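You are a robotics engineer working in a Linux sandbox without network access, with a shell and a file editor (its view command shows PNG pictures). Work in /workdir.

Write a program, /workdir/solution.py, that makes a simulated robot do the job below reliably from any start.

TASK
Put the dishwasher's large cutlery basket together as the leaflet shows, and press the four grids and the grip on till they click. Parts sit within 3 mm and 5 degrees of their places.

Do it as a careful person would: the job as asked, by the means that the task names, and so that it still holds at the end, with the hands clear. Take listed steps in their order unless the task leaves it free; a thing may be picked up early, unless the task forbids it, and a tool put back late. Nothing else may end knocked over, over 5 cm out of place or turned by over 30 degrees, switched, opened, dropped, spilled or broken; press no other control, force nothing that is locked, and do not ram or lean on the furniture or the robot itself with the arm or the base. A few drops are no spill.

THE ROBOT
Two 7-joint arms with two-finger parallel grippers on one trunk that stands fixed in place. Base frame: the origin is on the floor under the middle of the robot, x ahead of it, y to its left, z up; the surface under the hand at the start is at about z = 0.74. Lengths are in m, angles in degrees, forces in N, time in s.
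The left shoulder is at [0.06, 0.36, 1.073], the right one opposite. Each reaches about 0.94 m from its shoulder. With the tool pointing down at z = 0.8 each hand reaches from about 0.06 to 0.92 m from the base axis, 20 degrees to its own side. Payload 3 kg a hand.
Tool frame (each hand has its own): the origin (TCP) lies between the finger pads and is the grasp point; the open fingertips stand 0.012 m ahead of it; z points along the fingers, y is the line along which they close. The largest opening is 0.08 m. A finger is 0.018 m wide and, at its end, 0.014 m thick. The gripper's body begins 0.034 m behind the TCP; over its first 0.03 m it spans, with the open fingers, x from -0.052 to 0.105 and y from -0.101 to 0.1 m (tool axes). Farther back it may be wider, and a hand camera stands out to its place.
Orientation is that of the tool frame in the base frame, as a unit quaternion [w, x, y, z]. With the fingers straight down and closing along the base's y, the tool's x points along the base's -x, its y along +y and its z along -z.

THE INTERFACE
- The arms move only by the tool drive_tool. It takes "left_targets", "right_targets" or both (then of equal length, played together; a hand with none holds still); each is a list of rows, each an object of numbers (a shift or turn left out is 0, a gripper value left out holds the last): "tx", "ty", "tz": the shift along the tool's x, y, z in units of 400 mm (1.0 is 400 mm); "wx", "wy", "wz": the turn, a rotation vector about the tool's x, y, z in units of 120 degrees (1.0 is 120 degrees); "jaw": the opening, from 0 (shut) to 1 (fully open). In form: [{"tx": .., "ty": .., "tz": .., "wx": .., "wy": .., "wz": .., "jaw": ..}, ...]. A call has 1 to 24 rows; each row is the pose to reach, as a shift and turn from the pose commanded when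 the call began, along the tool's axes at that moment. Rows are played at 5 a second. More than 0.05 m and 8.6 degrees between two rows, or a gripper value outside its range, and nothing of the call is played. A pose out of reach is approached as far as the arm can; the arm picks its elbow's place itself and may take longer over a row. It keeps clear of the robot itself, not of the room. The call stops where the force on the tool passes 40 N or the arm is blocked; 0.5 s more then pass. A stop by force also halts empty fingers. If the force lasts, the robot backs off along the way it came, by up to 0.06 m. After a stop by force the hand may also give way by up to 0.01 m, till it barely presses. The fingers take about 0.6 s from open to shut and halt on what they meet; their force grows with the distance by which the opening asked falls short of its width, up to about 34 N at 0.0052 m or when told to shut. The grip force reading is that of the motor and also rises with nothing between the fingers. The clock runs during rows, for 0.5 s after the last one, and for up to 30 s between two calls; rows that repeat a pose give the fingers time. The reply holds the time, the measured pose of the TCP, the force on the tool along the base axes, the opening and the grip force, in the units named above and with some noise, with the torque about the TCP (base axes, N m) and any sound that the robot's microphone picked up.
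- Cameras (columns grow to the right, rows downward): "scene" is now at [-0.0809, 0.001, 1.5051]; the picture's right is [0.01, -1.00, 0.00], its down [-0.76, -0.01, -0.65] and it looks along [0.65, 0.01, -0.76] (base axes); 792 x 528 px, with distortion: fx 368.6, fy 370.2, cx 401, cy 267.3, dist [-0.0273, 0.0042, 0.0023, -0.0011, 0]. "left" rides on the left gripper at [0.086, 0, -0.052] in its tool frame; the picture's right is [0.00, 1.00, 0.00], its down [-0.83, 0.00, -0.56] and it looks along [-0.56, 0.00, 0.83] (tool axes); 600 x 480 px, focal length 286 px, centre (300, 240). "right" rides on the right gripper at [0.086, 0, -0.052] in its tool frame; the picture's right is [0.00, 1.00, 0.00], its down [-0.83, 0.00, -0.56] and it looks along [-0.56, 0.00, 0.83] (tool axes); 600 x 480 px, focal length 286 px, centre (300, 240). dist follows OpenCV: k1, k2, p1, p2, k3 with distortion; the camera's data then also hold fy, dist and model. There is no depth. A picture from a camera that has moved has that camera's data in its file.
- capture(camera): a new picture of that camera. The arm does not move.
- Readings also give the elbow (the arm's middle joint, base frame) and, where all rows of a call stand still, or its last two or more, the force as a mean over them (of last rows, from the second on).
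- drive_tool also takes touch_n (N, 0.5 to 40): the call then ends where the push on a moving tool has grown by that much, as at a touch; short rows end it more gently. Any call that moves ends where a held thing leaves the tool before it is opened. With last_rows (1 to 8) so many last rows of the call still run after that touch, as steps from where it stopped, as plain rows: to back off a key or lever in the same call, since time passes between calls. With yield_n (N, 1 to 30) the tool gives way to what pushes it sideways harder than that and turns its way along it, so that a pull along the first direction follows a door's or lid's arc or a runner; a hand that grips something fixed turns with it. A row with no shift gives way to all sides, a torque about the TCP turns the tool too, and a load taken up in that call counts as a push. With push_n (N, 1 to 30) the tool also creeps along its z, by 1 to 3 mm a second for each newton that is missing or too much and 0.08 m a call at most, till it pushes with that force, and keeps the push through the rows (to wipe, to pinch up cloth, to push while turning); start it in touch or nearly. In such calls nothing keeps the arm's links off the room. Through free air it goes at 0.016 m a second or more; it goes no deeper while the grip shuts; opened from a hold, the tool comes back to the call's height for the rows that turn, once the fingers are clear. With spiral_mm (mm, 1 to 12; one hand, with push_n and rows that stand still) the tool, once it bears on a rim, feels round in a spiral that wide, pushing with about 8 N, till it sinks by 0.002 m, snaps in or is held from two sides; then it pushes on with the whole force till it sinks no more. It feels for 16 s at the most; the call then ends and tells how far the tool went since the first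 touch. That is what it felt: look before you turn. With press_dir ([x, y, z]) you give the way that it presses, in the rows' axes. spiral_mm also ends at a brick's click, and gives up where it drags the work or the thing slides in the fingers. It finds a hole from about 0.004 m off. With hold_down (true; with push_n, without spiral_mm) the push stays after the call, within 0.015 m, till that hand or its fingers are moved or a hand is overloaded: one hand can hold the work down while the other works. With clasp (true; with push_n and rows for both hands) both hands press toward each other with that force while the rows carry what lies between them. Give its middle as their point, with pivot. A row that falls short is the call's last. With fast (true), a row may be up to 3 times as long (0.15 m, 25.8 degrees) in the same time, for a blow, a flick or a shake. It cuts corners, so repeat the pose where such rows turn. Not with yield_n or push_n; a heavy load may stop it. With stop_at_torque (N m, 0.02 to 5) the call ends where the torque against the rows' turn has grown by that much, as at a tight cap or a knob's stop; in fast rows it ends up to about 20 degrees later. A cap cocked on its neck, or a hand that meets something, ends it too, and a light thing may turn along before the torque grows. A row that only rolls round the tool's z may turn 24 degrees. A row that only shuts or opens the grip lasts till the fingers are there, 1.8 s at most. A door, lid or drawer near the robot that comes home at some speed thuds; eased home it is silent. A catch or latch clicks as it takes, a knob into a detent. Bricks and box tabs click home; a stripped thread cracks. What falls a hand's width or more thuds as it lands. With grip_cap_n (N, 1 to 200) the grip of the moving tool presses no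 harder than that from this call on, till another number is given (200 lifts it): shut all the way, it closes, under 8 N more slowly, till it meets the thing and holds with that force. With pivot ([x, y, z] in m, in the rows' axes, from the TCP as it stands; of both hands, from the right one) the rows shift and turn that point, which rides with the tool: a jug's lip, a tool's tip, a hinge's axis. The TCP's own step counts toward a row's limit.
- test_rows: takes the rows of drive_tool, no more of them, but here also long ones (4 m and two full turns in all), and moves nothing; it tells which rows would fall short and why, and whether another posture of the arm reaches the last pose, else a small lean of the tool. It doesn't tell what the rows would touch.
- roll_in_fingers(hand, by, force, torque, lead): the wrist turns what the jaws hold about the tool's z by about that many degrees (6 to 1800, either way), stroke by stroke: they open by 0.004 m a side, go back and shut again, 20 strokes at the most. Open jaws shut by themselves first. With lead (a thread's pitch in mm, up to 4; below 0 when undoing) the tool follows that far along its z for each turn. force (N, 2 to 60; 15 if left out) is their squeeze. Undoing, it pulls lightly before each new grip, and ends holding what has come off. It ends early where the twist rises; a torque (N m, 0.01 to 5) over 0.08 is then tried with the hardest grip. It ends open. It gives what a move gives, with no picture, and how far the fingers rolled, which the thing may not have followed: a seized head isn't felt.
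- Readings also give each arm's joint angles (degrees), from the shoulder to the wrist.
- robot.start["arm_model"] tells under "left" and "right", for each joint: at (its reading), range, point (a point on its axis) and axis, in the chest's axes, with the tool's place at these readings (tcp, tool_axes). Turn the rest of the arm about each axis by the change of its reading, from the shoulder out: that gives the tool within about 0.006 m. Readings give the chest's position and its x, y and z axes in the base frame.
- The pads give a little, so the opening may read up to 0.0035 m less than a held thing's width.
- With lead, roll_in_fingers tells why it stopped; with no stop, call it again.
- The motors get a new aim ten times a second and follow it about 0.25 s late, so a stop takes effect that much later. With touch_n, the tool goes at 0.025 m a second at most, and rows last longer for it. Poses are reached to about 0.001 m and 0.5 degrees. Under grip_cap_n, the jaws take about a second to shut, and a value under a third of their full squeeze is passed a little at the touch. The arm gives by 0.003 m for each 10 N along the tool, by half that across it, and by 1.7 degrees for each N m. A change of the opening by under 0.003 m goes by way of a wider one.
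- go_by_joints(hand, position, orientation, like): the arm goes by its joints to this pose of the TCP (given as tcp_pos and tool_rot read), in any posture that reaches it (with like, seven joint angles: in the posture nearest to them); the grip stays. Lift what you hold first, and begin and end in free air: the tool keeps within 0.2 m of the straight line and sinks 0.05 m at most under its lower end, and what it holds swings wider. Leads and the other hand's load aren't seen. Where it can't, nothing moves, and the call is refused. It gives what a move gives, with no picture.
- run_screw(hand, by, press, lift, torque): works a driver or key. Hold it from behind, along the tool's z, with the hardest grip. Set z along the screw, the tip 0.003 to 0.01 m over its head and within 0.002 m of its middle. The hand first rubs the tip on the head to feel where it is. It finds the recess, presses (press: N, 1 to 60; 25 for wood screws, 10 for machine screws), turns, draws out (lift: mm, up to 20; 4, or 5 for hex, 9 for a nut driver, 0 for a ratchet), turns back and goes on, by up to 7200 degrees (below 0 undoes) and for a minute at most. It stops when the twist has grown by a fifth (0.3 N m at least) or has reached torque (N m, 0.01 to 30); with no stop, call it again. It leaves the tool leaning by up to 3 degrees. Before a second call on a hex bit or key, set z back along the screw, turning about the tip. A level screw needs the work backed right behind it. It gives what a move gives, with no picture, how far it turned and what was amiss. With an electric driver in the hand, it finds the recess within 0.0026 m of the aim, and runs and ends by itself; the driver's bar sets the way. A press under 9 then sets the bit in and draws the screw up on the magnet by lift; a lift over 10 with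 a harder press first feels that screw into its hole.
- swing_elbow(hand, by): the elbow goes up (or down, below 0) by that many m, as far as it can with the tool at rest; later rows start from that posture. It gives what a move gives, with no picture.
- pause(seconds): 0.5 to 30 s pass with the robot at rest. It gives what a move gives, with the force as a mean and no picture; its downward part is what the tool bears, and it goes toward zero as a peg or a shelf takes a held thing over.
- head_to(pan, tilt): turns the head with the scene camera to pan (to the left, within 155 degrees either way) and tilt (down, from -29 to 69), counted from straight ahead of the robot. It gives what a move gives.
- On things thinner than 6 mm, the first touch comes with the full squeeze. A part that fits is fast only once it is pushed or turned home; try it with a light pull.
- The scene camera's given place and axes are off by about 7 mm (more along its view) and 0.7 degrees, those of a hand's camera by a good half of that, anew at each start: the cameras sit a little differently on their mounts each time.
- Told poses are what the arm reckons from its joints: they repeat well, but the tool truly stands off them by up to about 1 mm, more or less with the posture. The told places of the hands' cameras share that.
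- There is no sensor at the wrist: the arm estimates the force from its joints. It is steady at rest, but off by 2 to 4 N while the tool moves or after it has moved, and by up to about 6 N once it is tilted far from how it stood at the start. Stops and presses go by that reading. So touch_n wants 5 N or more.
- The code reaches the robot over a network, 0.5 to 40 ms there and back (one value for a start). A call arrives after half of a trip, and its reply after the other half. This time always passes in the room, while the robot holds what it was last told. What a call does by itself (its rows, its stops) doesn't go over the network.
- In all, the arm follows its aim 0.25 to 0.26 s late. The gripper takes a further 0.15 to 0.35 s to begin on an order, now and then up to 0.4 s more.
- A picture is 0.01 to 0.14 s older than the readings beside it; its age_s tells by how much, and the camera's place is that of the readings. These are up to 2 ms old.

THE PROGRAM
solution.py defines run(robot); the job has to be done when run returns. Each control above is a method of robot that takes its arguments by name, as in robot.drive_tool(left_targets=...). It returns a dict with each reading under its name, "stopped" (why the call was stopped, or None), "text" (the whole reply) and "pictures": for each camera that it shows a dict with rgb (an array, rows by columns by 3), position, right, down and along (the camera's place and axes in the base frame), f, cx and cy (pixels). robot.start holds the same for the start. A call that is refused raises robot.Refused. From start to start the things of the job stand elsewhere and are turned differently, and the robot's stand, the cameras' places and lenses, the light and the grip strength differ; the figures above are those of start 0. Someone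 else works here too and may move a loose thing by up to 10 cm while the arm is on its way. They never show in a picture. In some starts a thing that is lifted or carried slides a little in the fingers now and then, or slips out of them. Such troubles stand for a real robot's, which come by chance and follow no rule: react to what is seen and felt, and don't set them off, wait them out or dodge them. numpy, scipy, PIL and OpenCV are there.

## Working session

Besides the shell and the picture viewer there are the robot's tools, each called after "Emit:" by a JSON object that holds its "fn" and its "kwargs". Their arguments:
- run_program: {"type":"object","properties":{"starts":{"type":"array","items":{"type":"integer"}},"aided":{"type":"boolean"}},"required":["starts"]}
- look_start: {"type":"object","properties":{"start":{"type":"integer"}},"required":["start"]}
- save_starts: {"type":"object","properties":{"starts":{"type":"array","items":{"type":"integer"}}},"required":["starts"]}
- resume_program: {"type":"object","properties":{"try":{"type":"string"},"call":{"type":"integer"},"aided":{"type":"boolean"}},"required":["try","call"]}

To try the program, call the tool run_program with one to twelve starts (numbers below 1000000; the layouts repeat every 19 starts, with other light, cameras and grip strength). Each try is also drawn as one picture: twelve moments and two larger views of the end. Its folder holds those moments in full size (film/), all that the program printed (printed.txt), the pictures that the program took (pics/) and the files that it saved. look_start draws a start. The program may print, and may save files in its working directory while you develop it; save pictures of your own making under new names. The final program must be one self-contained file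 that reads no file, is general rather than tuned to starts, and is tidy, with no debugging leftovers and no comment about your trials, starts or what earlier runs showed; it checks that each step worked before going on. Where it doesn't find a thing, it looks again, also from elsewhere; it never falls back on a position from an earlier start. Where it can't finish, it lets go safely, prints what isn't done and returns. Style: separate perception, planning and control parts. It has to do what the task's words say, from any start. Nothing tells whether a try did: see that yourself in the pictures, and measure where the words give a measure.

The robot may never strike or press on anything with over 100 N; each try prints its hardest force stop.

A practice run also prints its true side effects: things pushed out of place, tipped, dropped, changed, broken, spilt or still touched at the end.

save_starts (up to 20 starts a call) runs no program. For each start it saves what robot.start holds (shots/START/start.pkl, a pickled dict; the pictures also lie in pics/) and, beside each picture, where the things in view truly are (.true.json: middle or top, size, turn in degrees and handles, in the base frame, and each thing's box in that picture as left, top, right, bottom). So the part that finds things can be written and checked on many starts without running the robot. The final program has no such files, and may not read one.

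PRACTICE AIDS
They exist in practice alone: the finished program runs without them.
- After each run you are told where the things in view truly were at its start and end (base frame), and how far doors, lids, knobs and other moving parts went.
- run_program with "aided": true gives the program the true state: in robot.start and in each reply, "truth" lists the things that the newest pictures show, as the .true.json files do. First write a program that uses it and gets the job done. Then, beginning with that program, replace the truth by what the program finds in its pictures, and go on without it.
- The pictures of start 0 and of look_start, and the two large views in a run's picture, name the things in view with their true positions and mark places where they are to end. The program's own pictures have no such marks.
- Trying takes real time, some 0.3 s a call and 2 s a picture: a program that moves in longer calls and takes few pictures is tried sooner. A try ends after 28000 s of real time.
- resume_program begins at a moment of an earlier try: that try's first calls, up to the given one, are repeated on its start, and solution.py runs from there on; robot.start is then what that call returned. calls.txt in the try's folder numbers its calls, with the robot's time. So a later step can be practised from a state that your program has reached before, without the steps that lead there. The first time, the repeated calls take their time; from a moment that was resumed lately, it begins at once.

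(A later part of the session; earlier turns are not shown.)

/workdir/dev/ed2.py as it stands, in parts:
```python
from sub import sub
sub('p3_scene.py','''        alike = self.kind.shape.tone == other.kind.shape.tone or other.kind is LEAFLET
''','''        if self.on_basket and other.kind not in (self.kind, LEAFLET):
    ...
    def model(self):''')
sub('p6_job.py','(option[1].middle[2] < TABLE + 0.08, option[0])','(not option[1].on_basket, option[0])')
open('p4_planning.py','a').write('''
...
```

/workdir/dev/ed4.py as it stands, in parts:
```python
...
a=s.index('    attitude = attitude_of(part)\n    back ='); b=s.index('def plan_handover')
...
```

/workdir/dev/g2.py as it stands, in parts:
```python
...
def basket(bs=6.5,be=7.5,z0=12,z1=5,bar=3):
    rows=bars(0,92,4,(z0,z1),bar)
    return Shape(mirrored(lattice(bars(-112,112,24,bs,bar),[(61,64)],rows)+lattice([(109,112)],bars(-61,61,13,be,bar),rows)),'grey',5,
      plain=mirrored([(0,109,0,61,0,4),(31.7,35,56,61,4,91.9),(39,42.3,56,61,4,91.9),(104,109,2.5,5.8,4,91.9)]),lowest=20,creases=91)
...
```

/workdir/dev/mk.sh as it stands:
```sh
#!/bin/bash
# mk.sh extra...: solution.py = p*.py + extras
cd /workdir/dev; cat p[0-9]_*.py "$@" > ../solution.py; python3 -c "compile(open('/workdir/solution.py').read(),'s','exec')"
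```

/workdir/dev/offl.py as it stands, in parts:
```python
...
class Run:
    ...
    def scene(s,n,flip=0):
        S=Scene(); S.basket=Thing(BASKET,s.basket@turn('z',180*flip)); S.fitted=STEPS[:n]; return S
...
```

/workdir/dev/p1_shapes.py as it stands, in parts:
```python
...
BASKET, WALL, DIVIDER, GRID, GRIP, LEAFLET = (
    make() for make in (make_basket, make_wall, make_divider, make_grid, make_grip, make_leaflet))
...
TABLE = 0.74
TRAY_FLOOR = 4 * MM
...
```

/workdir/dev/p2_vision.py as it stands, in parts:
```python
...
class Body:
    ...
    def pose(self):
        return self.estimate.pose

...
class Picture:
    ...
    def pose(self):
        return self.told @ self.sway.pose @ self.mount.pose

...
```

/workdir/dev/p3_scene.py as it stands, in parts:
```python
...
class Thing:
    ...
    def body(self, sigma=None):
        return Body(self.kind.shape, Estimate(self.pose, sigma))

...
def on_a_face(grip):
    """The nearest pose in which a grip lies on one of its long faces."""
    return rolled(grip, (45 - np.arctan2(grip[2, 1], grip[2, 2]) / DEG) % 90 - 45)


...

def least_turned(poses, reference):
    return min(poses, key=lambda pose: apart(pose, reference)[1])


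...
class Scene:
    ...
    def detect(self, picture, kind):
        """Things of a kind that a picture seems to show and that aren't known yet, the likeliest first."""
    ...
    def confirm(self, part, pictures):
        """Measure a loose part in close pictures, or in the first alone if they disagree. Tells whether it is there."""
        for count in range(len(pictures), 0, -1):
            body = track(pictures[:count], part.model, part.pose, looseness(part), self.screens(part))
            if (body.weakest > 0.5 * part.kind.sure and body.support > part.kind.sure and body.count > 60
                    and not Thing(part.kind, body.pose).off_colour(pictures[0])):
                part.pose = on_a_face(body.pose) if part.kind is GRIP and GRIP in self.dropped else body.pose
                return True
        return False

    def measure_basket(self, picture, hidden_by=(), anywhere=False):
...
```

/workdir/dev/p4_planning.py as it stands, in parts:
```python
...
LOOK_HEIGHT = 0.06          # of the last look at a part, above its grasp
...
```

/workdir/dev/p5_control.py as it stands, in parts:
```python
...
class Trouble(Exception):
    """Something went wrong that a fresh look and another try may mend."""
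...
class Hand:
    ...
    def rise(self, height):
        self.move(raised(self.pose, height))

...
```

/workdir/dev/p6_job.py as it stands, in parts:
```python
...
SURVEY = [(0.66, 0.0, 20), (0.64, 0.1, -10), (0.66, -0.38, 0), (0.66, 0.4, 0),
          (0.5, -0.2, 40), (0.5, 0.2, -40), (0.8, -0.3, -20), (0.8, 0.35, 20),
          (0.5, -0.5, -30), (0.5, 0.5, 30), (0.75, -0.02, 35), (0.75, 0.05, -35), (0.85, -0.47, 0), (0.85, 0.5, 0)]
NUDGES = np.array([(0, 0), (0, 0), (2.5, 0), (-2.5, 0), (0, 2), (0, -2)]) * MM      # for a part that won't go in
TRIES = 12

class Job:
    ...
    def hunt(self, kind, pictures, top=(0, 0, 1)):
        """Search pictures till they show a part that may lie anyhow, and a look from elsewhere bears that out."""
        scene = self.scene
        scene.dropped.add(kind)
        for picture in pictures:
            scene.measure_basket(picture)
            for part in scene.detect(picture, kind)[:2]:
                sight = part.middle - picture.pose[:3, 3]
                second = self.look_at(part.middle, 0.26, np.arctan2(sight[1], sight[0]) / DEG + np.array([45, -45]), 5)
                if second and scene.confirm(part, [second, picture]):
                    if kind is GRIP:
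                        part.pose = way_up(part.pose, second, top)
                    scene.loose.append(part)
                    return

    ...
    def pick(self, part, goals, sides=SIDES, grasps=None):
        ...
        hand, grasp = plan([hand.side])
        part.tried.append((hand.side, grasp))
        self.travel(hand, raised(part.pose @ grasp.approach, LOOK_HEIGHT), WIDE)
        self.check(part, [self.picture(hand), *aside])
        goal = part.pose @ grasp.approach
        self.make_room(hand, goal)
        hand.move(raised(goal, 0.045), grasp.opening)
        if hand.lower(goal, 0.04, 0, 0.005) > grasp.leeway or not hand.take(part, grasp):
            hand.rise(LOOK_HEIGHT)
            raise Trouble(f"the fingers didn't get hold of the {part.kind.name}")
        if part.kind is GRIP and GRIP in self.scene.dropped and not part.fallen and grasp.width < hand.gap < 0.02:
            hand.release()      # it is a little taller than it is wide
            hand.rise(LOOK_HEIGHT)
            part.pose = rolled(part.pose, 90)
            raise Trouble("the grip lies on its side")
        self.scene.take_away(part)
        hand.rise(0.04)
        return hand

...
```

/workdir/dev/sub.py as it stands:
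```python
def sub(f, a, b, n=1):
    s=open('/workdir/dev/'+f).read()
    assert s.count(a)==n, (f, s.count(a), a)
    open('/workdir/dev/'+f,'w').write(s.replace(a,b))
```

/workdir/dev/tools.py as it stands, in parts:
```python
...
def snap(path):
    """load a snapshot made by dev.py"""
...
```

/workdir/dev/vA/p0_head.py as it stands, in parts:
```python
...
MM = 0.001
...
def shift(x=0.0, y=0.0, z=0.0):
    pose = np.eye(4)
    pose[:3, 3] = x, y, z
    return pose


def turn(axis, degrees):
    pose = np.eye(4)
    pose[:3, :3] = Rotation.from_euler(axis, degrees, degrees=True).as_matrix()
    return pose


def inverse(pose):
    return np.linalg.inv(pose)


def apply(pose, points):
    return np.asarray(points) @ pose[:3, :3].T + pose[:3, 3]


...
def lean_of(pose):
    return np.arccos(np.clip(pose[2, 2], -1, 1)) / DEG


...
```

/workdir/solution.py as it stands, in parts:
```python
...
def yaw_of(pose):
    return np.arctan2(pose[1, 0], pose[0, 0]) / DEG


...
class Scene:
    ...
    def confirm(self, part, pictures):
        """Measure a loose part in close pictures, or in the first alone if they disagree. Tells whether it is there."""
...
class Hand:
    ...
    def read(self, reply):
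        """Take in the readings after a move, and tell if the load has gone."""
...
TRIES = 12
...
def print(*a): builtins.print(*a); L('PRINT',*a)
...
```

```bash
cd /workdir/dev; cat sub.py; python3 - <<'EOF'
from sub import sub
sub('p3_scene.py','''def least_turned(''','''def flipped(grid):
    """The pose of a grid that has its plate in the same place, but the other way up."""
    return grid @ shift(z=19 * MM) @ turn("x", 180)


def least_turned(''')
sub('p3_scene.py','''                part.pose = on_a_face(body.pose) if part.kind is GRIP and GRIP in self.dropped else body.pose
                return True
        return False
''','''                part.pose = settled(part.kind, body.pose) if part.kind in self.dropped else body.pose
                return not self.floats(part)
        return False

    def floats(self, part):
        """Is it a grip that seems to hang above the grids, beside the handle?"""
        x, y, z = apply(inverse(self.basket.pose), part.middle)
        return part.kind is GRIP and z > 0.12 and (abs(x) > 0.03 or abs(y) > 0.007)
''')
sub('p3_scene.py','''def least_turned(''','''def settled(kind, pose):
    """How a part that may have fallen must truly lie, if it seems to lie at a pose."""
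    if kind is GRID and lean_of(pose) > 160 and apply(pose, GRID.shape.corners)[:, 2].min() < TABLE - 2.5 * MM:
        return flipped(pose)        # on its back, its fin would be in the table
    return on_a_face(pose) if kind is GRIP else pose


def least_turned(''')
sub('p6_job.py','''            for part in scene.detect(picture, kind)[:2]:
''','''            # The grids look like a grip that lies on them, so that is believed only when the table has been searched
            wary = kind is GRIP and not all(spot in self.searched for spot in SURVEY)
            for part in [part for part in scene.detect(picture, kind) if not (wary and part.on_basket)][:2]:
''')
sub('p6_job.py','''            hand.rise(LOOK_HEIGHT)
            raise Trouble(f"the fingers didn't get hold of the {part.kind.name}")
''','''            hand.rise(LOOK_HEIGHT)
            if part.kind is GRID and not part.fallen and TRAY_FLOOR + 0.5 * MM < part.pose[2, 3] - TABLE < 0.016:
                part.pose = flipped(part.pose)      # it lies high, so it may be standing on its fin
            raise Trouble(f"the fingers didn't get hold of the {part.kind.name}")
''')
sub('p6_job.py','TRIES = 12','TRIES = 20')
EOF
cd ../runs; for s in 17 2; do echo == $s; awk '/== step [1-4] /,/== step 5 /' 042_start$s/log.txt | grep -A0 "T8\|PRINT\|== step\|^        divider" | cut -c1-150 | sed -n '1,400p' | grep -v "y=.* l=.* g=[2-7][0-9]\." | tail -75 | cut -c1-125; done | tail -120
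```

```text
def sub(f, a, b, n=1):
    s=open('/workdir/dev/'+f).read()
    assert s.count(a)==n, (f, s.count(a), a)
    open('/workdir/dev/'+f,'w').write(s.replace(a,b))
        divider [400.3  71.8 847.6] yaw -169.9 lean 1.8 err [-0.3 -1.8  0.6] -0.9
   464 l t=1279 n=3 p=[402.5  71.9 923. ] y=11 l=6 F=[-0. -2.  2.] g=2.4 T8 [ 5 -5 36 -3 31]
--
   465 l t=1280 n=17 p=[402.8  72.  913.6] y=11 l=5 F=[-2.  0.  3.] g=2.4 T8 stopped in row 5 (left hand): the force on the t
--
        divider [403.6  74.6 846.4] yaw -168.8 lean 1.7 err [ 0.4 -0.8 -0.6] 0.2
   475 l t=1311 n=3 p=[403.   75.7 923.1] y=11 l=4 F=[ 0. -2.  2.] g=2.4 T8 [ 6 -5 35  0 32]
--
   476 l t=1312 n=17 p=[401.7  75.4 914.3] y=11 l=4 F=[-0. -0.  4.] g=2.4 T8 stopped in row 5 (left hand): the force on the t
--
PRINT Trying again: the divider doesn't go in.
== step 4 divider call 477 real 3095 cpu 920
--
        divider [401.5  73.8 892.2] yaw -169.8 lean 0.5 err [-0.1 -0.3  0.2] 0.2
   483 l t=1339 n=12 p=[402.4  73.3 922.5] y=11 l=4 F=[-1. -2.  2.] g=2.4 T8 [ 6 -4 35 -2 32]
--
   484 l t=1341 n=17 p=[402.8  74.  914.2] y=11 l=4 F=[-1. -1.  3.] g=2.4 T8 stopped in row 5 (left hand): the force on the t
--
        divider [400.4  73.6 846.4] yaw -169.2 lean 1.4 err [-0.6 -0.2 -0.6] -0.2
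   493 l t=1357 n=3 p=[401.7  73.8 923.2] y=11 l=5 F=[-1.  0.  2.] g=2.4 T8 [ 6 -5 36 -2 31]
--
   494 l t=1359 n=17 p=[402.7  73.9 914. ] y=10 l=5 F=[-1. -2.  2.] g=2.4 T8 stopped in row 5 (left hand): the force on the t
--
        divider [402.5  74.6 847.2] yaw -169.5 lean 1.2 err [-0.3 -0.8  0.2] -0.5
   504 l t=1390 n=3 p=[399.8  73.3 922.7] y=11 l=4 F=[ 0. -0.  3.] g=2.4 T8 [ 6 -5 35 -1 32]
--
   505 l t=1392 n=17 p=[401.3  72.4 914.2] y=11 l=4 F=[ 0. -0.  3.] g=2.4 T8 stopped in row 5 (left hand): the force on the t
--
        divider [402.   72.6 847.9] yaw -169.4 lean 0.1 err [ 0.  -0.5 -0.1] -0.4
   511 l t=1414 n=3 p=[405.8  74.6 922.8] y=11 l=4 F=[-1. -1.  3.] g=2.4 T8 [ 6 -4 35 -1 32]
--
   512 l t=1416 n=17 p=[405.1  74.  914.4] y=11 l=4 F=[-2.  0.  3.] g=2.4 T8 stopped in row 5 (left hand): the force on the t
--
        divider [400.2  72.5 846. ] yaw -169.8 lean 1.0 err [-1.9 -2.3 -1. ] -0.8
   521 l t=1432 n=3 p=[404.8  74.7 923. ] y=11 l=4 F=[-3. -1.  2.] g=2.4 T8 [ 6 -4 34  1 31]
--
   522 l t=1434 n=17 p=[405.   73.9 914.6] y=11 l=4 F=[-1.  0.  3.] g=2.4 T8 stopped in row 5 (left hand): the force on the t
--
        divider [404.5  74.1 847.6] yaw -169.9 lean 0.4 err [ 0.3 -2.1 -0.4] -0.9
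   530 l t=1459 n=3 p=[402.2  78.  922.6] y=11 l=4 F=[-0.  1.  3.] g=2.4 T8 [ 6 -5 34  2 31]
--
   531 l t=1463 n=17 p=[402.6  78.5 844.9] y=11 l=4 F=[-0. -2.  4.] g=2.4 T8 [  8  10  29 -21  19]
--
== step 5 grid call 537 real 3431 cpu 1036
== 2
--
        divider [705.4 352.6 742.8] yaw 94.3 lean 0.9 err [-0.9 -1.4 -1.2] -0.7
        divider [612.1 344.4 742.8] yaw 94.4 lean 0.1 err [ 0.1 -1.5 -1.2] -0.6
        divider [719.  241.2 740.8] yaw 93.0 lean 0.1 err [ 3.  -2.8 -3.2] -2.0
        divider [622.4 233.5 742. ] yaw 93.9 lean 0.4 err [ 0.6 -2.6 -2. ] -1.1
--
--
PRINT Trying again: the divider slipped out of the left hand.
== step 1 divider call 86 real 569 cpu 113
--
        divider [ 611.2 -118.3  836.4] yaw -136.0 lean 90.1 err [-1.3  0.4  3.3] -0.0
--
PRINT Trying again: a divider isn't where it was.
== step 1 divider call 106 real 869 cpu 228
--
        divider [ 614.7 -120.3  745.9] yaw -160.9 lean 19.9 err [-11.3  -5.    5.3] 0.1
--
--
        divider [582.9 -58.4 891.5] yaw 103.9 lean 0.2 err [ 0.1 -0.4 -0.5] -0.1
   135 l t=365 n=12 p=[583.5 -59.1 921.8] y=-76 l=0 F=[ 1. -1. -2.] g=2.3 T8 [ 20  33  22 -15  53]
--
   136 l t=369 n=17 p=[583.9 -59.9 845.8] y=-75 l=0 F=[ 0. -1. -0.] g=2.3 T8 [ 21  40  20 -18  46]
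--
== step 2 divider call 140 real 1148 cpu 344
--
--
        divider [568.5   2.8 892.2] yaw 104.1 lean 0.2 err [ 0.4 -0.2  0.2] 0.1
   159 l t=441 n=12 p=[568.3   1.8 924. ] y=-76 l=0 F=[ 0. -1. -1.] g=2.3 T8 [ 14  24  23 -12  48]
--
   160 l t=445 n=17 p=[567.7   2.  845.1] y=-76 l=0 F=[ 0. -0.  1.] g=2.3 T8 [ 16  32  20 -17  40]
--
== step 3 divider call 164 real 1290 cpu 394
--
--
        divider [654.2 -40.  892.4] yaw 104.1 lean 0.1 err [ 0.3 -1.   0.4] 0.1
   183 l t=499 n=12 p=[654.6 -41.  922.8] y=-76 l=0 F=[0. 0. 0.] g=2.3 T8 [ 19  40  19 -14  58]
--
   184 l t=503 n=17 p=[654.5 -41.1 843.8] y=-75 l=1 F=[ 1.  1. -0.] g=2.3 T8 [ 20  47  17 -16  52]
--
== step 4 divider call 188 real 1370 cpu 409
--
--
PRINT Trying again: the basket had to be slid away from under the divider.
== step 4 divider call 198 real 1397 cpu 410
--
        divider [ 635.7 -171.7  747.1] yaw -166.0 lean 90.6 err [-2.9 -0.   5.6] -0.0
--
--
--
        divider [629.8  56.2 893. ] yaw 103.4 lean 0.9 err [ 0.5 -0.2 -0. ] -0.6
   233 l t=634 n=12 p=[629.5  57.9 922.5] y=-76 l=1 F=[ 2.  0. -3.] g=2.3 T8 stops so far: 1, the hardest at 40 N [22 26  7 -
--
   234 l t=635 n=17 p=[630.2  58.7 914.6] y=-75 l=1 F=[0. 1. 1.] g=2.3 T8 stops so far: 1, the hardest at 40 N stopped in row
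--
        divider [629.9  57.2 847.1] yaw 104.8 lean 0.4 err [ 1.  -0.5  0.1] -0.2
   242 l t=646 n=3 p=[629.7  58.3 922.5] y=-76 l=1 F=[ 2. -1.  0.] g=2.3 T8 stops so far: 1, the hardest at 40 N [22 27  7 -5
--
   243 l t=648 n=17 p=[629.5  57.8 914.6] y=-76 l=1 F=[ 1. -0.  0.] g=2.3 T8 stops so far: 1, the hardest at 40 N stopped in 
--
        divider [629.9  58.7 848. ] yaw 103.3 lean 0.3 err [ 0.7 -0.3  0. ] -0.7
   251 l t=679 n=3 p=[628.4  60.1 922.5] y=-76 l=0 F=[ 2. -1. -1.] g=2.3 T8 stops so far: 1, the hardest at 40 N [21 26  7 -4
--
   252 l t=681 n=17 p=[629.7  60.6 914.7] y=-76 l=0 F=[ 1. -1.  0.] g=2.3 T8 stops so far: 1, the hardest at 40 N stopped in 
--
        divider [629.3  58.5 846. ] yaw 103.8 lean 0.5 err [ 0.2 -0.8  0. ] -0.2
   258 l t=713 n=3 p=[630.7  55.9 922.9] y=-76 l=0 F=[ 3. -0. -2.] g=2.3 T8 stops so far: 1, the hardest at 40 N [21 26  7 -4
--
   259 l t=714 n=17 p=[629.8  55.9 915. ] y=-76 l=0 F=[ 2. -0. -0.] g=2.3 T8 stops so far: 1, the hardest at 40 N stopped in 
--
        divider [630.6  58.1 847.2] yaw 104.0 lean 0.7 err [ 0.3 -0.4  0.2] 0.0
   267 l t=744 n=3 p=[627.3  57.6 922.9] y=-76 l=1 F=[ 3. -0.  0.] g=2.3 T8 stops so far: 1, the hardest at 40 N [22 26  7 -5
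--
   268 l t=748 n=17 p=[627.7  57.3 844. ] y=-76 l=1 F=[ 0.  1. -1.] g=2.3 T8 stops so far: 1, the hardest at 40 N [22 34  7 -
--
== step 5 grid call 274 real 2076 cpu 695
```

```bash
cd /workdir/dev; cat > t_fix.py <<'EOF'
exec(open('/workdir/dev/offl.py').read())
VERB[0]=False
def d(t): return '%s %s yaw %.0f lean %.0f'%(t.kind.name,np.round(t.pose[:3,3]*1000),yaw_of(t.pose),lean_of(t.pose))
for n in (686,705,758,770,791,827):
    _,S,t,pics=snap('042_start17/s%03d_confirm'%n); print(n,S.confirm(t,pics),d(t),np.round(apply(inverse(S.basket.pose),t.middle)*1000),flush=True)
for f in sorted(glob.glob('/workdir/runs/042_start6/s*_confirm.pkl'))[-22:]:
    _,S,t,pics=snap(f); a=d(t); print(os.path.basename(f),a,'->',S.confirm(t,pics),d(t),flush=True)
EOF
timeout 200 python3 t_fix.py; ./mk.sh; awk 'length>120' ../solution.py | wc -l; python3 -m pyflakes ../solution.py 2>&1 | head
```

```text
686 True grip [ 774. -403.  740.] yaw 14 lean 3 [-501. -250.    8.]
705 False grip [439. -17. 858.] yaw -170 lean 0 [-62.  13. 126.]
758 False grip [413. -25. 857.] yaw 11 lean 1 [-66.  39. 125.]
770 False grip [410. -24. 858.] yaw 10 lean 1 [-64.  42. 126.]
791 False grip [441. -17. 854.] yaw 10 lean 0 [-63.  10. 122.]
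827 True grip [532. -61. 739.] yaw 73 lean 2 [-122.  -72.    7.]
s271_confirm.pkl grid [ 517. -167.  744.] yaw 14 lean 10 -> True grid [ 516. -167.  747.] yaw 14 lean 11
s274_confirm.pkl grid [ 516. -167.  747.] yaw 14 lean 11 -> True grid [ 514. -169.  748.] yaw 14 lean 12
s277_confirm.pkl grid [ 514. -169.  748.] yaw 14 lean 12 -> True grid [ 515. -168.  748.] yaw 14 lean 11
s284_confirm.pkl grid [ 515. -168.  748.] yaw 14 lean 11 -> True grid [ 515. -169.  749.] yaw 14 lean 12
s287_confirm.pkl grid [ 515. -169.  749.] yaw 14 lean 12 -> False grid [ 515. -169.  749.] yaw 14 lean 12
s293_confirm.pkl grid [ 514. -164.  767.] yaw 14 lean 168 -> True grid [ 514. -163.  766.] yaw 14 lean 168
s302_confirm.pkl grid [ 594. -153.  738.] yaw 128 lean 0 -> True grid [ 589. -154.  739.] yaw 127 lean 0
s307_confirm.pkl grid [ 589. -154.  739.] yaw 127 lean 0 -> True grid [ 590. -154.  738.] yaw 127 lean 0
s310_confirm.pkl grid [ 590. -154.  738.] yaw 127 lean 0 -> True grid [ 590. -155.  738.] yaw 127 lean 0
s341_confirm.pkl grid [ 584. -149.  760.] yaw -57 lean 179 -> True grid [ 585. -150.  739.] yaw -57 lean 0
s354_confirm.pkl grid [ 484. -163.  766.] yaw 14 lean 168 -> False grid [ 484. -163.  766.] yaw 14 lean 168
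s362_confirm.pkl grid [ 514. -167.  744.] yaw 24 lean 2 -> True grid [ 512. -168.  746.] yaw 24 lean 0
s365_confirm.pkl grid [ 512. -168.  746.] yaw 24 lean 0 -> True grid [ 511. -168.  747.] yaw 24 lean 1
s368_confirm.pkl grid [ 511. -168.  747.] yaw 24 lean 1 -> True grid [ 511. -168.  747.] yaw 24 lean 0
s375_confirm.pkl grid [ 511. -168.  747.] yaw 24 lean 0 -> True grid [ 511. -167.  747.] yaw 23 lean 0
s378_confirm.pkl grid [ 511. -167.  747.] yaw 23 lean 0 -> True grid [ 512. -168.  746.] yaw 24 lean 1
s385_confirm.pkl grid [ 512. -168.  746.] yaw 24 lean 1 -> True grid [ 511. -167.  747.] yaw 23 lean 0
s388_confirm.pkl grid [ 511. -167.  747.] yaw 23 lean 0 -> True grid [ 512. -167.  747.] yaw 24 lean 0
s397_confirm.pkl grid [ 512. -167.  747.] yaw 24 lean 0 -> True grid [ 513. -167.  746.] yaw 24 lean 1
s408_confirm.pkl grid [ 575. -160.  758.] yaw -57 lean 180 -> True grid [ 574. -160.  742.] yaw -58 lean 1
s413_confirm.pkl grid [ 574. -160.  761.] yaw -58 lean 179 -> True grid [ 577. -160.  741.] yaw -58 lean 0
s416_confirm.pkl grid [ 577. -160.  760.] yaw -58 lean 180 -> True grid [ 577. -160.  739.] yaw -58 lean 0
0
python3.13: No module named pyflakes
```

```bash
cd /workdir/dev; cp ../solution.py solution_043.py
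tail -5 ../solution.py
```

```text
        return False


def run(robot):
    Job(robot).run()
```

Emit:
{"fn": "run_program", "kwargs": {"starts": [144,145,146,147,148,149,150,151,152,153,154,155]}}

```text
start 144: the program ran to its end; ended at 661 s after 309 calls; force stops 0; side effects: none; picture: runs/043_start144/film.png
truly, at the start (base frame, m): large cutlery basket middle [0.463, 0.083, 0.786], turned 105.0 degrees; handle wall middle [0.549, 0.405, 0.808], turned -95.0 degrees; small divider middle [0.649, 0.451, 0.788], turned -95.0 degrees; small divider middle [0.639, 0.342, 0.788], turned -95.0 degrees; small divider middle [0.743, 0.443, 0.788], turned -95.0 degrees; small divider middle [0.734, 0.333, 0.788], turned -95.0 degrees; spoon grid middle [0.759, -0.327, 0.756], turned -80.0 degrees; spoon grid middle [0.525, -0.189, 0.758], turned -75.0 degrees; spoon grid middle [0.658, -0.412, 0.758], turned 156.0 degrees; spoon grid middle [0.451, -0.324, 0.756], turned 103.0 degrees; handle grip middle [0.741, -0.235, 0.752], turned -4.0 degrees; parts tray middle [0.631, -0.283, 0.746], turned -85.0 degrees
truly, at the end (base frame, m): large cutlery basket middle [0.463, 0.081, 0.786], turned 105.0 degrees; handle wall middle [0.463, 0.081, 0.808], turned 105.0 degrees; small divider middle [0.484, 0.124, 0.788], turned -166.0 degrees; small divider middle [0.442, 0.037, 0.788], turned 15.0 degrees; small divider middle [0.423, 0.109, 0.788], turned -165.0 degrees; small divider middle [0.503, 0.053, 0.788], turned 15.0 degrees; spoon grid middle [0.414, 0.144, 0.838], turned -75.0 degrees; spoon grid middle [0.452, 0.001, 0.838], turned -76.0 degrees; spoon grid middle [0.513, 0.017, 0.838], turned -76.0 degrees; spoon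 grid middle [0.475, 0.16, 0.838], turned 105.0 degrees; handle grip middle [0.463, 0.081, 0.87], turned 105.0 degrees; dish soap bar middle [0.605, -0.7, 0.748], turned -87.0 degrees
The basket is put together.

start 145: the program ran to its end; ended at 739 s after 372 calls; force stops 0; side effects: none; picture: runs/043_start145/film.png
truly, at the start (base frame, m): large cutlery basket middle [0.75, 0.207, 0.786], turned -68.0 degrees; handle wall middle [0.625, 0.528, 0.808], turned -96.0 degrees; small divider middle [0.725, 0.573, 0.788], turned -96.0 degrees; small divider middle [0.714, 0.463, 0.788], turned -96.0 degrees; small divider middle [0.819, 0.563, 0.788], turned -96.0 degrees; small divider middle [0.808, 0.454, 0.788], turned -96.0 degrees; spoon grid middle [0.81, -0.175, 0.756], turned 104.0 degrees; spoon grid middle [0.894, -0.284, 0.757], turned -166.0 degrees; spoon grid middle [0.538, -0.073, 0.752], turned -109.0 degrees; spoon grid middle [0.677, -0.329, 0.758], turned 97.0 degrees; handle grip middle [0.803, -0.038, 0.748], turned -92.0 degrees; parts tray middle [0.729, 0.517, 0.754], turned -96.0 degrees; parts tray middle [0.775, -0.225, 0.746], turned -90.0 degrees
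truly, at the end (base frame, m): large cutlery basket middle [0.752, 0.203, 0.786], turned -68.0 degrees; handle wall middle [0.752, 0.203, 0.808], turned 112.0 degrees; small divider middle [0.795, 0.181, 0.788], turned -157.0 degrees; small divider middle [0.737, 0.157, 0.788], turned -158.0 degrees; small divider middle [0.709, 0.225, 0.788], turned -158.0 degrees; small divider middle [0.767, 0.249, 0.788], turned -158.0 degrees; spoon grid middle [0.753, 0.283, 0.838], turned -67.0 degrees; spoon grid middle [0.695, 0.259, 0.838], turned -67.0 degrees; spoon grid middle [0.809, 0.147, 0.838], turned -68.0 degrees; spoon grid middle [0.751, 0.123, 0.838], turned -68.0 degrees; handle grip middle [0.752, 0.203, 0.87], turned 112.0 degrees
truly, parts that move: teal mailer left inner wall turns from 90 (shut) to 0 (open) degrees: 0 at the start, 0 to 0 on the way, 0 at the end
Trying again: the fingers didn't get hold of the grip.
The basket is put together.

start 146: the program ran to its end; ended at 550 s after 306 calls; force stops 0; side effects: none; picture: runs/043_start146/film.png
truly, at the start (base frame, m): large cutlery basket middle [0.596, 0.09, 0.786], turned -8.0 degrees; handle wall middle [0.568, 0.477, 0.808], turned -94.0 degrees; small divider middle [0.666, 0.526, 0.788], turned -94.0 degrees; small divider middle [0.659, 0.416, 0.788], turned -94.0 degrees; small divider middle [0.761, 0.519, 0.788], turned -94.0 degrees; small divider middle [0.754, 0.41, 0.788], turned -94.0 degrees; spoon grid middle [0.575, -0.126, 0.755], turned -62.0 degrees; spoon grid middle [0.678, -0.057, 0.752], turned 7.0 degrees; spoon grid middle [0.759, -0.367, 0.756], turned -112.0 degrees; spoon grid middle [0.582, -0.442, 0.756], turned 178.0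 degrees; handle grip middle [0.558, -0.328, 0.752], turned -167.0 degrees; parts tray middle [0.673, -0.295, 0.746], turned -90.0 degrees; parts tray middle [0.673, 0.47, 0.754], turned -94.0 degrees; cutlery basket leaflet middle [0.894, 0.079, 0.873], turned -88.0 degrees
truly, at the end (base frame, m): large cutlery basket middle [0.594, 0.088, 0.786], turned -9.0 degrees; handle wall middle [0.593, 0.088, 0.808], turned 171.0 degrees; small divider middle [0.635, 0.114, 0.788], turned 81.0 degrees; small divider middle [0.552, 0.063, 0.788], turned -99.0 degrees; small divider middle [0.625, 0.051, 0.788], turned 81.0 degrees; small divider middle [0.562, 0.125, 0.788], turned -99.0 degrees; spoon grid middle [0.662, 0.046, 0.838], turned 171.0 degrees; spoon grid middle [0.516, 0.068, 0.838], turned -9.0 degrees; spoon grid middle [0.526, 0.131, 0.838], turned 171.0 degrees; spoon grid middle [0.671, 0.108, 0.838], turned -9.0 degrees; handle grip middle [0.593, 0.088, 0.87], turned 171.0 degrees; dish soap bar middle [0.605, -0.65, 0.748], turned -87.0 degrees; parts tray middle [0.673, 0.47, 0.754], turned -94.0 degrees
truly, parts that move: door lever turns from 0 (shut) to 40 (open) degrees: -0 at the start, -0 to -0 on the way, -0 at the end; teal mailer left inner wall turns from 90 (shut) to 0 (open) degrees: 0 at the start, 0 to 0 on the way, 0 at the end; teal mailer left wall top turns from 90 (shut) to 0 (open) degrees: 0 at the start, 0 to 0 on the way, 0 at the end
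The basket is put together.

start 147: the program ran to its end; ended at 584 s after 327 calls; force stops 0; side effects: none; picture: runs/043_start147/film.png
truly, at the start (base frame, m): large cutlery basket middle [0.645, 0.187, 0.786], turned -93.0 degrees; handle wall middle [0.592, 0.484, 0.808], turned -88.0 degrees; small divider middle [0.684, 0.543, 0.788], turned -88.0 degrees; small divider middle [0.689, 0.433, 0.788], turned -88.0 degrees; small divider middle [0.779, 0.547, 0.788], turned -88.0 degrees; small divider middle [0.784, 0.437, 0.788], turned -88.0 degrees; spoon grid middle [0.755, -0.203, 0.757], turned -97.0 degrees; spoon grid middle [0.54, 0.0, 0.752], turned 86.0 degrees; spoon grid middle [0.65, -0.298, 0.756], turned -11.0 degrees; spoon grid middle [0.694, -0.008, 0.752], turned 96.0 degrees; handle grip middle [0.428, -0.04, 0.748], turned 2.0 degrees; parts tray middle [0.632, -0.255, 0.746], turned -83.0 degrees; parts tray middle [0.696, 0.488, 0.754], turned -88.0 degrees
truly, at the end (base frame, m): large cutlery basket middle [0.647, 0.187, 0.786], turned -93.0 degrees; handle wall middle [0.647, 0.186, 0.808], turned 87.0 degrees; small divider middle [0.68, 0.222, 0.788], turned 178.0 degrees; small divider middle [0.614, 0.151, 0.788], turned -2.0 degrees; small divider middle [0.617, 0.225, 0.788], turned 177.0 degrees; small divider middle [0.677, 0.148, 0.788], turned -2.0 degrees; spoon grid middle [0.618, 0.262, 0.838], turned 87.0 degrees; spoon grid middle [0.681, 0.259, 0.838], turned 87.0 degrees; spoon grid middle [0.675, 0.112, 0.838], turned 88.0 degrees; spoon grid middle [0.612, 0.115, 0.838], turned 88.0 degrees; handle grip middle [0.647, 0.186, 0.87], turned -92.0 degrees; dish soap bar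 middle [0.605, -0.6, 0.748], turned -87.0 degrees; teal mailer left inner wall middle [0.481, -0.761, 0.741], turned to 0.0 degrees (shut 90.0, open 0.0)
truly, parts that move: teal mailer left inner wall turns from 90 (shut) to 0 (open) degrees: 0 at the start, 0 to 0 on the way, 0 at the end; teal mailer left wall top turns from 90 (shut) to 0 (open) degrees: 0 at the start, 0 to 0 on the way, 0 at the end; door lever turns from 0 (shut) to 40 (open) degrees: -0 at the start, -0 to -0 on the way, -0 at the end
Trying again: a grid isn't where it was.
Trying again: a grid isn't where it was.
The basket is put together.

start 148: the program ran to its end; ended at 606 s after 327 calls; force stops 0; side effects: none; picture: runs/043_start148/film.png
truly, at the start (base frame, m): large cutlery basket middle [0.654, 0.111, 0.786], turned -98.0 degrees; handle wall middle [0.599, 0.456, 0.808], turned -81.0 degrees; small divider middle [0.684, 0.525, 0.788], turned -81.0 degrees; small divider middle [0.702, 0.417, 0.788], turned -81.0 degrees; small divider middle [0.778, 0.54, 0.788], turned -81.0 degrees; small divider middle [0.796, 0.432, 0.788], turned -81.0 degrees; spoon grid middle [0.59, -0.261, 0.756], turned 15.0 degrees; spoon grid middle [0.475, 0.097, 0.752], turned 43.0 degrees; spoon grid middle [0.642, -0.134, 0.756], turned -78.0 degrees; spoon grid middle [0.599, -0.349, 0.756], turned -87.0 degrees; handle grip middle [0.802, -0.352, 0.752], turned -156.0 degrees; parts tray middle [0.691, -0.287, 0.746], turned -87.0 degrees; cutlery basket leaflet middle [0.92, 0.075, 0.873], turned -90.0 degrees
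truly, at the end (base frame, m): large cutlery basket middle [0.656, 0.109, 0.786], turned -98.0 degrees; handle wall middle [0.655, 0.11, 0.808], turned -98.0 degrees; small divider middle [0.629, 0.15, 0.788], turned -8.0 degrees; small divider middle [0.682, 0.068, 0.788], turned -8.0 degrees; small divider middle [0.692, 0.142, 0.788], turned -8.0 degrees; small divider middle [0.619, 0.077, 0.788], turned -8.0 degrees; spoon grid middle [0.677, 0.032, 0.838], turned 82.0 degrees; spoon grid middle [0.635, 0.187, 0.838], turned -98.0 degrees; spoon grid middle [0.614, 0.04, 0.838], turned -98.0 degrees; spoon grid middle [0.697, 0.178, 0.838], turned 82.0 degrees; handle grip middle [0.655, 0.11, 0.87], turned -97.0 degrees; dish soap bar middle [0.605, -0.65, 0.748], turned -87.0 degrees
truly, parts that move: door lever turns from 0 (shut) to 40 (open) degrees: -0 at the start, -0 to -0 on the way, -0 at the end
The basket is put together.

start 149: the program ran to its end; ended at 625 s after 296 calls; force stops 0; side effects: none; picture: runs/043_start149/film.png
truly, at the start (base frame, m): large cutlery basket middle [0.504, 0.062, 0.786], turned -149.0 degrees; handle wall middle [0.603, 0.337, 0.808], turned -87.0 degrees; small divider middle [0.695, 0.397, 0.788], turned -87.0 degrees; small divider middle [0.701, 0.287, 0.788], turned -87.0 degrees; small divider middle [0.789, 0.402, 0.788], turned -87.0 degrees; small divider middle [0.795, 0.292, 0.788], turned -87.0 degrees; spoon grid middle [0.618, -0.506, 0.758], turned 142.0 degrees; spoon grid middle [0.651, -0.191, 0.752], turned 177.0 degrees; spoon grid middle [0.799, -0.426, 0.757], turned 165.0 degrees; spoon grid middle [0.417, -0.19, 0.752], turned -162.0 degrees;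 handle grip middle [0.596, -0.345, 0.752], turned 132.0 degrees; parts tray middle [0.675, -0.375, 0.746], turned -90.0 degrees; parts tray middle [0.708, 0.343, 0.754], turned -87.0 degrees
truly, at the end (base frame, m): large cutlery basket middle [0.502, 0.062, 0.786], turned -149.0 degrees; handle wall middle [0.502, 0.062, 0.808], turned 31.0 degrees; small divider middle [0.55, 0.055, 0.788], turned -59.0 degrees; small divider middle [0.487, 0.016, 0.788], turned -59.0 degrees; small divider middle [0.517, 0.109, 0.788], turned -58.0 degrees; small divider middle [0.454, 0.07, 0.788], turned -58.0 degrees; spoon grid middle [0.549, 0.127, 0.838], turned 31.0 degrees; spoon grid middle [0.581, 0.074, 0.838], turned -149.0 degrees; spoon grid middle [0.423, 0.051, 0.838], turned -149.0 degrees; spoon grid middle [0.455, -0.003, 0.838], turned -149.0 degrees; handle grip middle [0.502, 0.062, 0.87], turned -148.0 degrees
truly, parts that move: door lever turns from 0 (shut) to 40 (open) degrees: -0 at the start, -0 to -0 on the way, -0 at the end; teal mailer left inner wall turns from 90 (shut) to 0 (open) degrees: 0 at the start, 0 to 0 on the way, 0 at the end
The basket is put together.

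start 150: the program ran to its end; ended at 691 s after 336 calls; force stops 0; side effects: none; picture: runs/043_start150/film.png
truly, at the start (base frame, m): large cutlery basket middle [0.442, 0.047, 0.786], turned 101.0 degrees; handle wall middle [0.548, 0.483, 0.808], turned -102.0 degrees; small divider middle [0.653, 0.517, 0.788], turned -102.0 degrees; small divider middle [0.63, 0.409, 0.788], turned -102.0 degrees; small divider middle [0.746, 0.497, 0.788], turned -102.0 degrees; small divider middle [0.723, 0.389, 0.788], turned -102.0 degrees; spoon grid middle [0.756, -0.05, 0.752], turned -176.0 degrees; spoon grid middle [0.641, 0.068, 0.752], turned 50.0 degrees; spoon grid middle [0.714, -0.24, 0.757], turned -154.0 degrees; spoon grid middle [0.558, -0.331, 0.757], turned -139.0 degrees; handle grip middle [0.772, -0.399, 0.752], turned 15.0 degrees; parts tray middle [0.651, 0.461, 0.754], turned -102.0 degrees; parts tray middle [0.691, -0.319, 0.746], turned -107.0 degrees
truly, at the end (base frame, m): large cutlery basket middle [0.442, 0.044, 0.786], turned 102.0 degrees; handle wall middle [0.442, 0.044, 0.808], turned 102.0 degrees; small divider middle [0.48, 0.014, 0.788], turned -168.0 degrees; small divider middle [0.466, 0.086, 0.788], turned -168.0 degrees; small divider middle [0.419, 0.001, 0.788], turned -168.0 degrees; small divider middle [0.403, 0.074, 0.788], turned -168.0 degrees; spoon grid middle [0.396, 0.11, 0.838], turned -78.0 degrees; spoon grid middle [0.488, -0.022, 0.838], turned 102.0 degrees; spoon grid middle [0.427, -0.035, 0.838], turned -78.0 degrees; spoon grid middle [0.458, 0.123, 0.838], turned -78.0 degrees; handle grip middle [0.442, 0.044, 0.87], turned 102.0 degrees; dish soap bar middle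 [0.605, -0.65, 0.748], turned -87.0 degrees; parts tray middle [0.652, 0.461, 0.754], turned -102.0 degrees
The basket is put together.

start 151: the program ran to its end; ended at 780 s after 378 calls; force stops 0; side effects: none; picture: runs/043_start151/film.png
truly, at the start (base frame, m): large cutlery basket middle [0.545, 0.024, 0.786], turned 113.0 degrees; handle wall middle [0.546, 0.375, 0.808], turned -101.0 degrees; small divider middle [0.65, 0.411, 0.788], turned -101.0 degrees; small divider middle [0.629, 0.303, 0.788], turned -101.0 degrees; small divider middle [0.743, 0.393, 0.788], turned -101.0 degrees; small divider middle [0.722, 0.285, 0.788], turned -101.0 degrees; spoon grid middle [0.714, -0.141, 0.752], turned 78.0 degrees; spoon grid middle [0.545, -0.388, 0.758], turned 173.0 degrees; spoon grid middle [0.701, -0.506, 0.756], turned -87.0 degrees; spoon grid middle [0.797, -0.378, 0.756], turned -70.0 degrees; handle grip middle [0.816, -0.477, 0.752], turned -56.0 degrees; parts tray middle [0.684, -0.424, 0.746], turned -92.0 degrees; parts tray middle [0.649, 0.355, 0.754], turned -101.0 degrees; cutlery basket leaflet middle [0.896, -0.035, 0.873], turned -93.0 degrees
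truly, at the end (base frame, m): large cutlery basket middle [0.544, 0.026, 0.786], turned 114.0 degrees; handle wall middle [0.544, 0.026, 0.808], turned 114.0 degrees; small divider middle [0.588, 0.005, 0.788], turned -157.0 degrees; small divider middle [0.501, 0.047, 0.788], turned 24.0 degrees; small divider middle [0.559, 0.073, 0.788], turned -156.0 degrees; small divider middle [0.53, -0.021, 0.788], turned 24.0 degrees; spoon grid middle [0.486, 0.081, 0.838], turned -66.0 degrees; spoon grid middle [0.603, -0.029, 0.838], turned -66.0 degrees; spoon grid middle [0.544, 0.106, 0.838], turned 114.0 degrees; spoon grid middle [0.545, -0.054, 0.838], turned 114.0 degrees; handle grip middle [0.544, 0.026, 0.87], turned 113.0 degrees
Trying again: the grid slipped out of the right hand.
Trying again: the fingers didn't get hold of the grip.
The basket is put together.

start 152: the program ran to its end; ended at 584 s after 300 calls; force stops 0; side effects: none; picture: runs/043_start152/film.png
truly, at the start (base frame, m): large cutlery basket middle [0.533, 0.048, 0.786], turned -33.0 degrees; handle wall middle [0.534, 0.379, 0.808], turned -87.0 degrees; small divider middle [0.626, 0.439, 0.788], turned -87.0 degrees; small divider middle [0.631, 0.329, 0.788], turned -87.0 degrees; small divider middle [0.721, 0.444, 0.788], turned -87.0 degrees; small divider middle [0.726, 0.334, 0.788], turned -87.0 degrees; spoon grid middle [0.77, -0.174, 0.756], turned -93.0 degrees; spoon grid middle [0.688, -0.294, 0.756], turned 169.0 degrees; spoon grid middle [0.619, -0.386, 0.756], turned -7.0 degrees; spoon grid middle [0.489, -0.346, 0.756], turned 5.0 degrees; handle grip middle [0.799, -0.321, 0.752], turned 29.0 degrees; parts tray middle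 [0.639, 0.385, 0.754], turned -87.0 degrees; parts tray middle [0.677, -0.327, 0.746], turned -89.0 degrees
truly, at the end (base frame, m): large cutlery basket middle [0.534, 0.049, 0.786], turned -33.0 degrees; handle wall middle [0.533, 0.049, 0.808], turned -33.0 degrees; small divider middle [0.486, 0.044, 0.788], turned -123.0 degrees; small divider middle [0.582, 0.055, 0.788], turned -123.0 degrees; small divider middle [0.52, 0.096, 0.788], turned -124.0 degrees; small divider middle [0.547, 0.002, 0.788], turned -123.0 degrees; spoon grid middle [0.455, 0.063, 0.838], turned -34.0 degrees; spoon grid middle [0.489, 0.116, 0.838], turned 147.0 degrees; spoon grid middle [0.578, -0.018, 0.838], turned 146.0 degrees; spoon grid middle [0.613, 0.035, 0.838], turned 146.0 degrees; handle grip middle [0.533, 0.049, 0.87], turned -33.0 degrees; dish soap bar middle [0.605, -0.7, 0.748], turned -87.0 degrees; parts tray middle [0.639, 0.385, 0.754], turned -87.0 degrees
The basket is put together.

start 153: the program ran to its end; ended at 627 s after 319 calls; force stops 0; side effects: none; picture: runs/043_start153/film.png
truly, at the start (base frame, m): large cutlery basket middle [0.536, 0.075, 0.786], turned 9.0 degrees; handle wall middle [0.527, 0.416, 0.808], turned -97.0 degrees; small divider middle [0.628, 0.459, 0.788], turned -97.0 degrees; small divider middle [0.615, 0.35, 0.788], turned -97.0 degrees; small divider middle [0.722, 0.448, 0.788], turned -97.0 degrees; small divider middle [0.709, 0.339, 0.788], turned -97.0 degrees; spoon grid middle [0.752, -0.173, 0.755], turned 60.0 degrees; spoon grid middle [0.612, -0.077, 0.752], turned 98.0 degrees; spoon grid middle [0.775, -0.385, 0.757], turned 119.0 degrees; spoon grid middle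 [0.454, -0.242, 0.755], turned 135.0 degrees; handle grip middle [0.889, -0.24, 0.748], turned -111.0 degrees; parts tray middle [0.653, -0.337, 0.746], turned -93.0 degrees; parts tray middle [0.631, 0.404, 0.754], turned -97.0 degrees
truly, at the end (base frame, m): large cutlery basket middle [0.537, 0.075, 0.786], turned 9.0 degrees; handle wall middle [0.536, 0.075, 0.808], turned -171.0 degrees; small divider middle [0.505, 0.038, 0.788], turned 99.0 degrees; small divider middle [0.568, 0.112, 0.788], turned -81.0 degrees; small divider middle [0.578, 0.05, 0.788], turned 99.0 degrees; small divider middle [0.495, 0.1, 0.788], turned -81.0 degrees; spoon grid middle [0.604, 0.118, 0.838], turned -170.0 degrees; spoon grid middle [0.459, 0.094, 0.838], turned 9.0 degrees; spoon grid middle [0.614, 0.056, 0.838], turned 9.0 degrees; spoon grid middle [0.469, 0.032, 0.838], turned -171.0 degrees; handle grip middle [0.536, 0.075, 0.87], turned 9.0 degrees; parts tray middle [0.632, 0.404, 0.754], turned -97.0 degrees; dish soap bar middle [0.605, -0.7, 0.748], turned -87.0 degrees
The basket is put together.

start 154: the program ran to its end; ended at 643 s after 298 calls; force stops 0; side effects: none; picture: runs/043_start154/film.png
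truly, at the start (base frame, m): large cutlery basket middle [0.62, -0.025, 0.786], turned -161.0 degrees; handle wall middle [0.522, 0.282, 0.808], turned -85.0 degrees; small divider middle [0.612, 0.345, 0.788], turned -85.0 degrees; small divider middle [0.622, 0.236, 0.788], turned -85.0 degrees; small divider middle [0.707, 0.354, 0.788], turned -85.0 degrees; small divider middle [0.717, 0.244, 0.788], turned -85.0 degrees; spoon grid middle [0.533, -0.407, 0.758], turned 85.0 degrees; spoon grid middle [0.845, -0.447, 0.758], turned -56.0 degrees; spoon grid middle [0.476, -0.267, 0.752], turned -132.0 degrees; spoon grid middle [0.606, -0.522, 0.756], turned 42.0 degrees; handle grip middle [0.758, -0.55, 0.752], turned -142.0 degrees; parts tray middle [0.627, 0.291, 0.754], turned -85.0 degrees; parts tray middle [0.674, -0.461, 0.746], turned -93.0 degrees
truly, at the end (base frame, m): large cutlery basket middle [0.621, -0.026, 0.786], turned -161.0 degrees; handle wall middle [0.621, -0.026, 0.808], turned 19.0 degrees; small divider middle [0.666, -0.044, 0.788], turned -71.0 degrees; small divider middle [0.596, -0.068, 0.788], turned -71.0 degrees; small divider middle [0.646, 0.016, 0.788], turned -71.0 degrees; small divider middle [0.576, -0.008, 0.788], turned -71.0 degrees; spoon grid middle [0.701, -0.032, 0.838], turned 19.0 degrees; spoon grid middle [0.681, 0.028, 0.838], turned 19.0 degrees; spoon grid middle [0.561, -0.08, 0.838], turned -161.0 degrees; spoon grid middle [0.541, -0.02, 0.838], turned 19.0 degrees; handle grip middle [0.621, -0.026, 0.87], turned -161.0 degrees
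The basket is put together.

start 155: the program ran to its end; ended at 645 s after 298 calls; force stops 0; side effects: none; picture: runs/043_start155/film.png
truly, at the start (base frame, m): large cutlery basket middle [0.622, 0.019, 0.786], turned -36.0 degrees; handle wall middle [0.593, 0.387, 0.808], turned -91.0 degrees; small divider middle [0.689, 0.44, 0.788], turned -91.0 degrees; small divider middle [0.687, 0.33, 0.788], turned -91.0 degrees; small divider middle [0.784, 0.439, 0.788], turned -91.0 degrees; small divider middle [0.782, 0.329, 0.788], turned -91.0 degrees; spoon grid middle [0.547, -0.191, 0.755], turned 58.0 degrees; spoon grid middle [0.663, -0.278, 0.757], turned 133.0 degrees; spoon grid middle [0.718, -0.458, 0.757], turned -163.0 degrees; spoon grid middle [0.593, -0.39, 0.756], turned 135.0 degrees; handle grip middle [0.83, -0.349, 0.752], turned -149.0 degrees; parts tray middle [0.707, -0.366, 0.746], turned -95.0 degrees
truly, at the end (base frame, m): large cutlery basket middle [0.622, 0.02, 0.786], turned -36.0 degrees; handle wall middle [0.621, 0.02, 0.808], turned -36.0 degrees; small divider middle [0.61, 0.067, 0.788], turned -126.0 degrees; small divider middle [0.67, 0.024, 0.788], turned -126.0 degrees; small divider middle [0.573, 0.016, 0.788], turned -126.0 degrees; small divider middle [0.633, -0.027, 0.788], turned -126.0 degrees; spoon grid middle [0.663, -0.049, 0.838], turned 144.0 degrees; spoon grid middle [0.544, 0.038, 0.838], turned 144.0 degrees; spoon grid middle [0.7, 0.002, 0.838], turned -36.0 degrees; spoon grid middle [0.581, 0.089, 0.838], turned 145.0 degrees; handle grip middle [0.621, 0.02, 0.87], turned 145.0 degrees
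truly, parts that move: teal mailer left inner wall turns from 90 (shut) to 0 (open) degrees: 0 at the start, 0 to 0 on the way, 0 at the end
The basket is put together.
```

```bash
cd /workdir/runs; ls 043_start151 | head; cat > /tmp/chk.py <<'EOF'
import numpy as np
D={
144:("463 81 105","463 81 105","484 124 -166;442 37 15;423 109 -165;503 53 15","414 144 -75;452 1 -76;513 17 -76;475 160 105","463 81 105"),
145:("752 203 -68","752 203 112","795 181 -157;737 157 -158;709 225 -158;767 249 -158","753 283 -67;695 259 -67;809 147 -68;751 123 -68","752 203 112"),
146:("594 88 -9","593 88 171","635 114 81;552 63 -99;625 51 81;562 125 -99","662 46 171;516 68 -9;526 131 171;671 108 -9","593 88 171"),
147:("647 187 -93","647 186 87","680 222 178;614 151 -2;617 225 177;677 148 -2","618 262 87;681 259 87;675 112 88;612 115 88","647 186 -92"),
148:("656 109 -98","655 110 -98","629 150 -8;682 68 -8;692 142 -8;619 77 -8","677 32 82;635 187 -98;614 40 -98;697 178 82","655 110 -97"),
149:("502 62 -149","502 62 31","550 55 -59;487 16 -59;517 109 -58;454 70 -58","549 127 31;581 74 -149;423 51 -149;455 -3 -149","502 62 -148"),
150:("442 44 102","442 44 102","480 14 -168;466 86 -168;419 1 -168;403 74 -168","396 110 -78;488 -22 102;427 -35 -78;458 123 -78","442 44 102"),
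151:("544 26 114","544 26 114","588 5 -157;501 47 24;559 73 -156;530 -21 24","486 81 -66;603 -29 -66;544 106 114;545 -54 114","544 26 113"),
152:("534 49 -33","533 49 -33","486 44 -123;582 55 -123;520 96 -124;547 2 -123","455 63 -34;489 116 147;578 -18 146;613 35 146","533 49 -33"),
153:("537 75 9","536 75 -171","505 38 99;568 112 -81;578 50 99;495 100 -81","604 118 -170;459 94 9;614 56 9;469 32 -171","536 75 9"),
154:("621 -26 -161","621 -26 19","666 -44 -71;596 -68 -71;646 16 -71;576 -8 -71","701 -32 19;681 28 19;561 -80 -161;541 -20 19","621 -26 -161"),
155:("622 20 -36","621 20 -36","610 67 -126;670 24 -126;573 16 -126;633 -27 -126","663 -49 144;544 38 144;700 2 -36;581 89 145","621 20 145")}
for s,(b,*g) in D.items():
    bx,by,ba=map(float,b.split()); c,sn=np.cos(np.radians(ba)),np.sin(np.radians(ba)); e=[];a=[];q=set()
    for i,(t,(sx,sy,sa)) in enumerate(zip(g,((0,0,0),(37,31.5,90),(73.8,31.5,0),(0,0,0)))):
        for p in t.split(';'):
            x,y,w=map(float,p.split()); u=c*(x-bx)+sn*(y-by); v=-sn*(x-bx)+c*(y-by)
            e.append(np.hypot(abs(u)-sx,abs(v)-sy)); a.append(abs((w-ba-sa+90)%180-90)); q.add((i,sx and u>0,sx and v>0))
    print(s,'worst %.1f mm %.0f deg, seats filled %d'%(max(e),max(a),len(q)))
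EOF
python3 /tmp/chk.py; grep -l "thud" 043_start*/calls.txt 2>/dev/null; cmp /workdir/solution.py /workdir/dev/solution_043.py && echo same
```

```text
calls.txt
film
film.png
pics
printed.txt
solution.py
144 worst 1.0 mm 1 deg, seats filled 10
145 worst 0.6 mm 1 deg, seats filled 10
146 worst 1.0 mm 0 deg, seats filled 10
147 worst 1.4 mm 1 deg, seats filled 10
148 worst 1.4 mm 1 deg, seats filled 10
149 worst 1.1 mm 1 deg, seats filled 10
150 worst 1.2 mm 0 deg, seats filled 10
151 worst 1.3 mm 1 deg, seats filled 10
152 worst 1.3 mm 1 deg, seats filled 10
153 worst 1.0 mm 1 deg, seats filled 10
154 worst 0.5 mm 0 deg, seats filled 10
155 worst 1.0 mm 1 deg, seats filled 10
same
```

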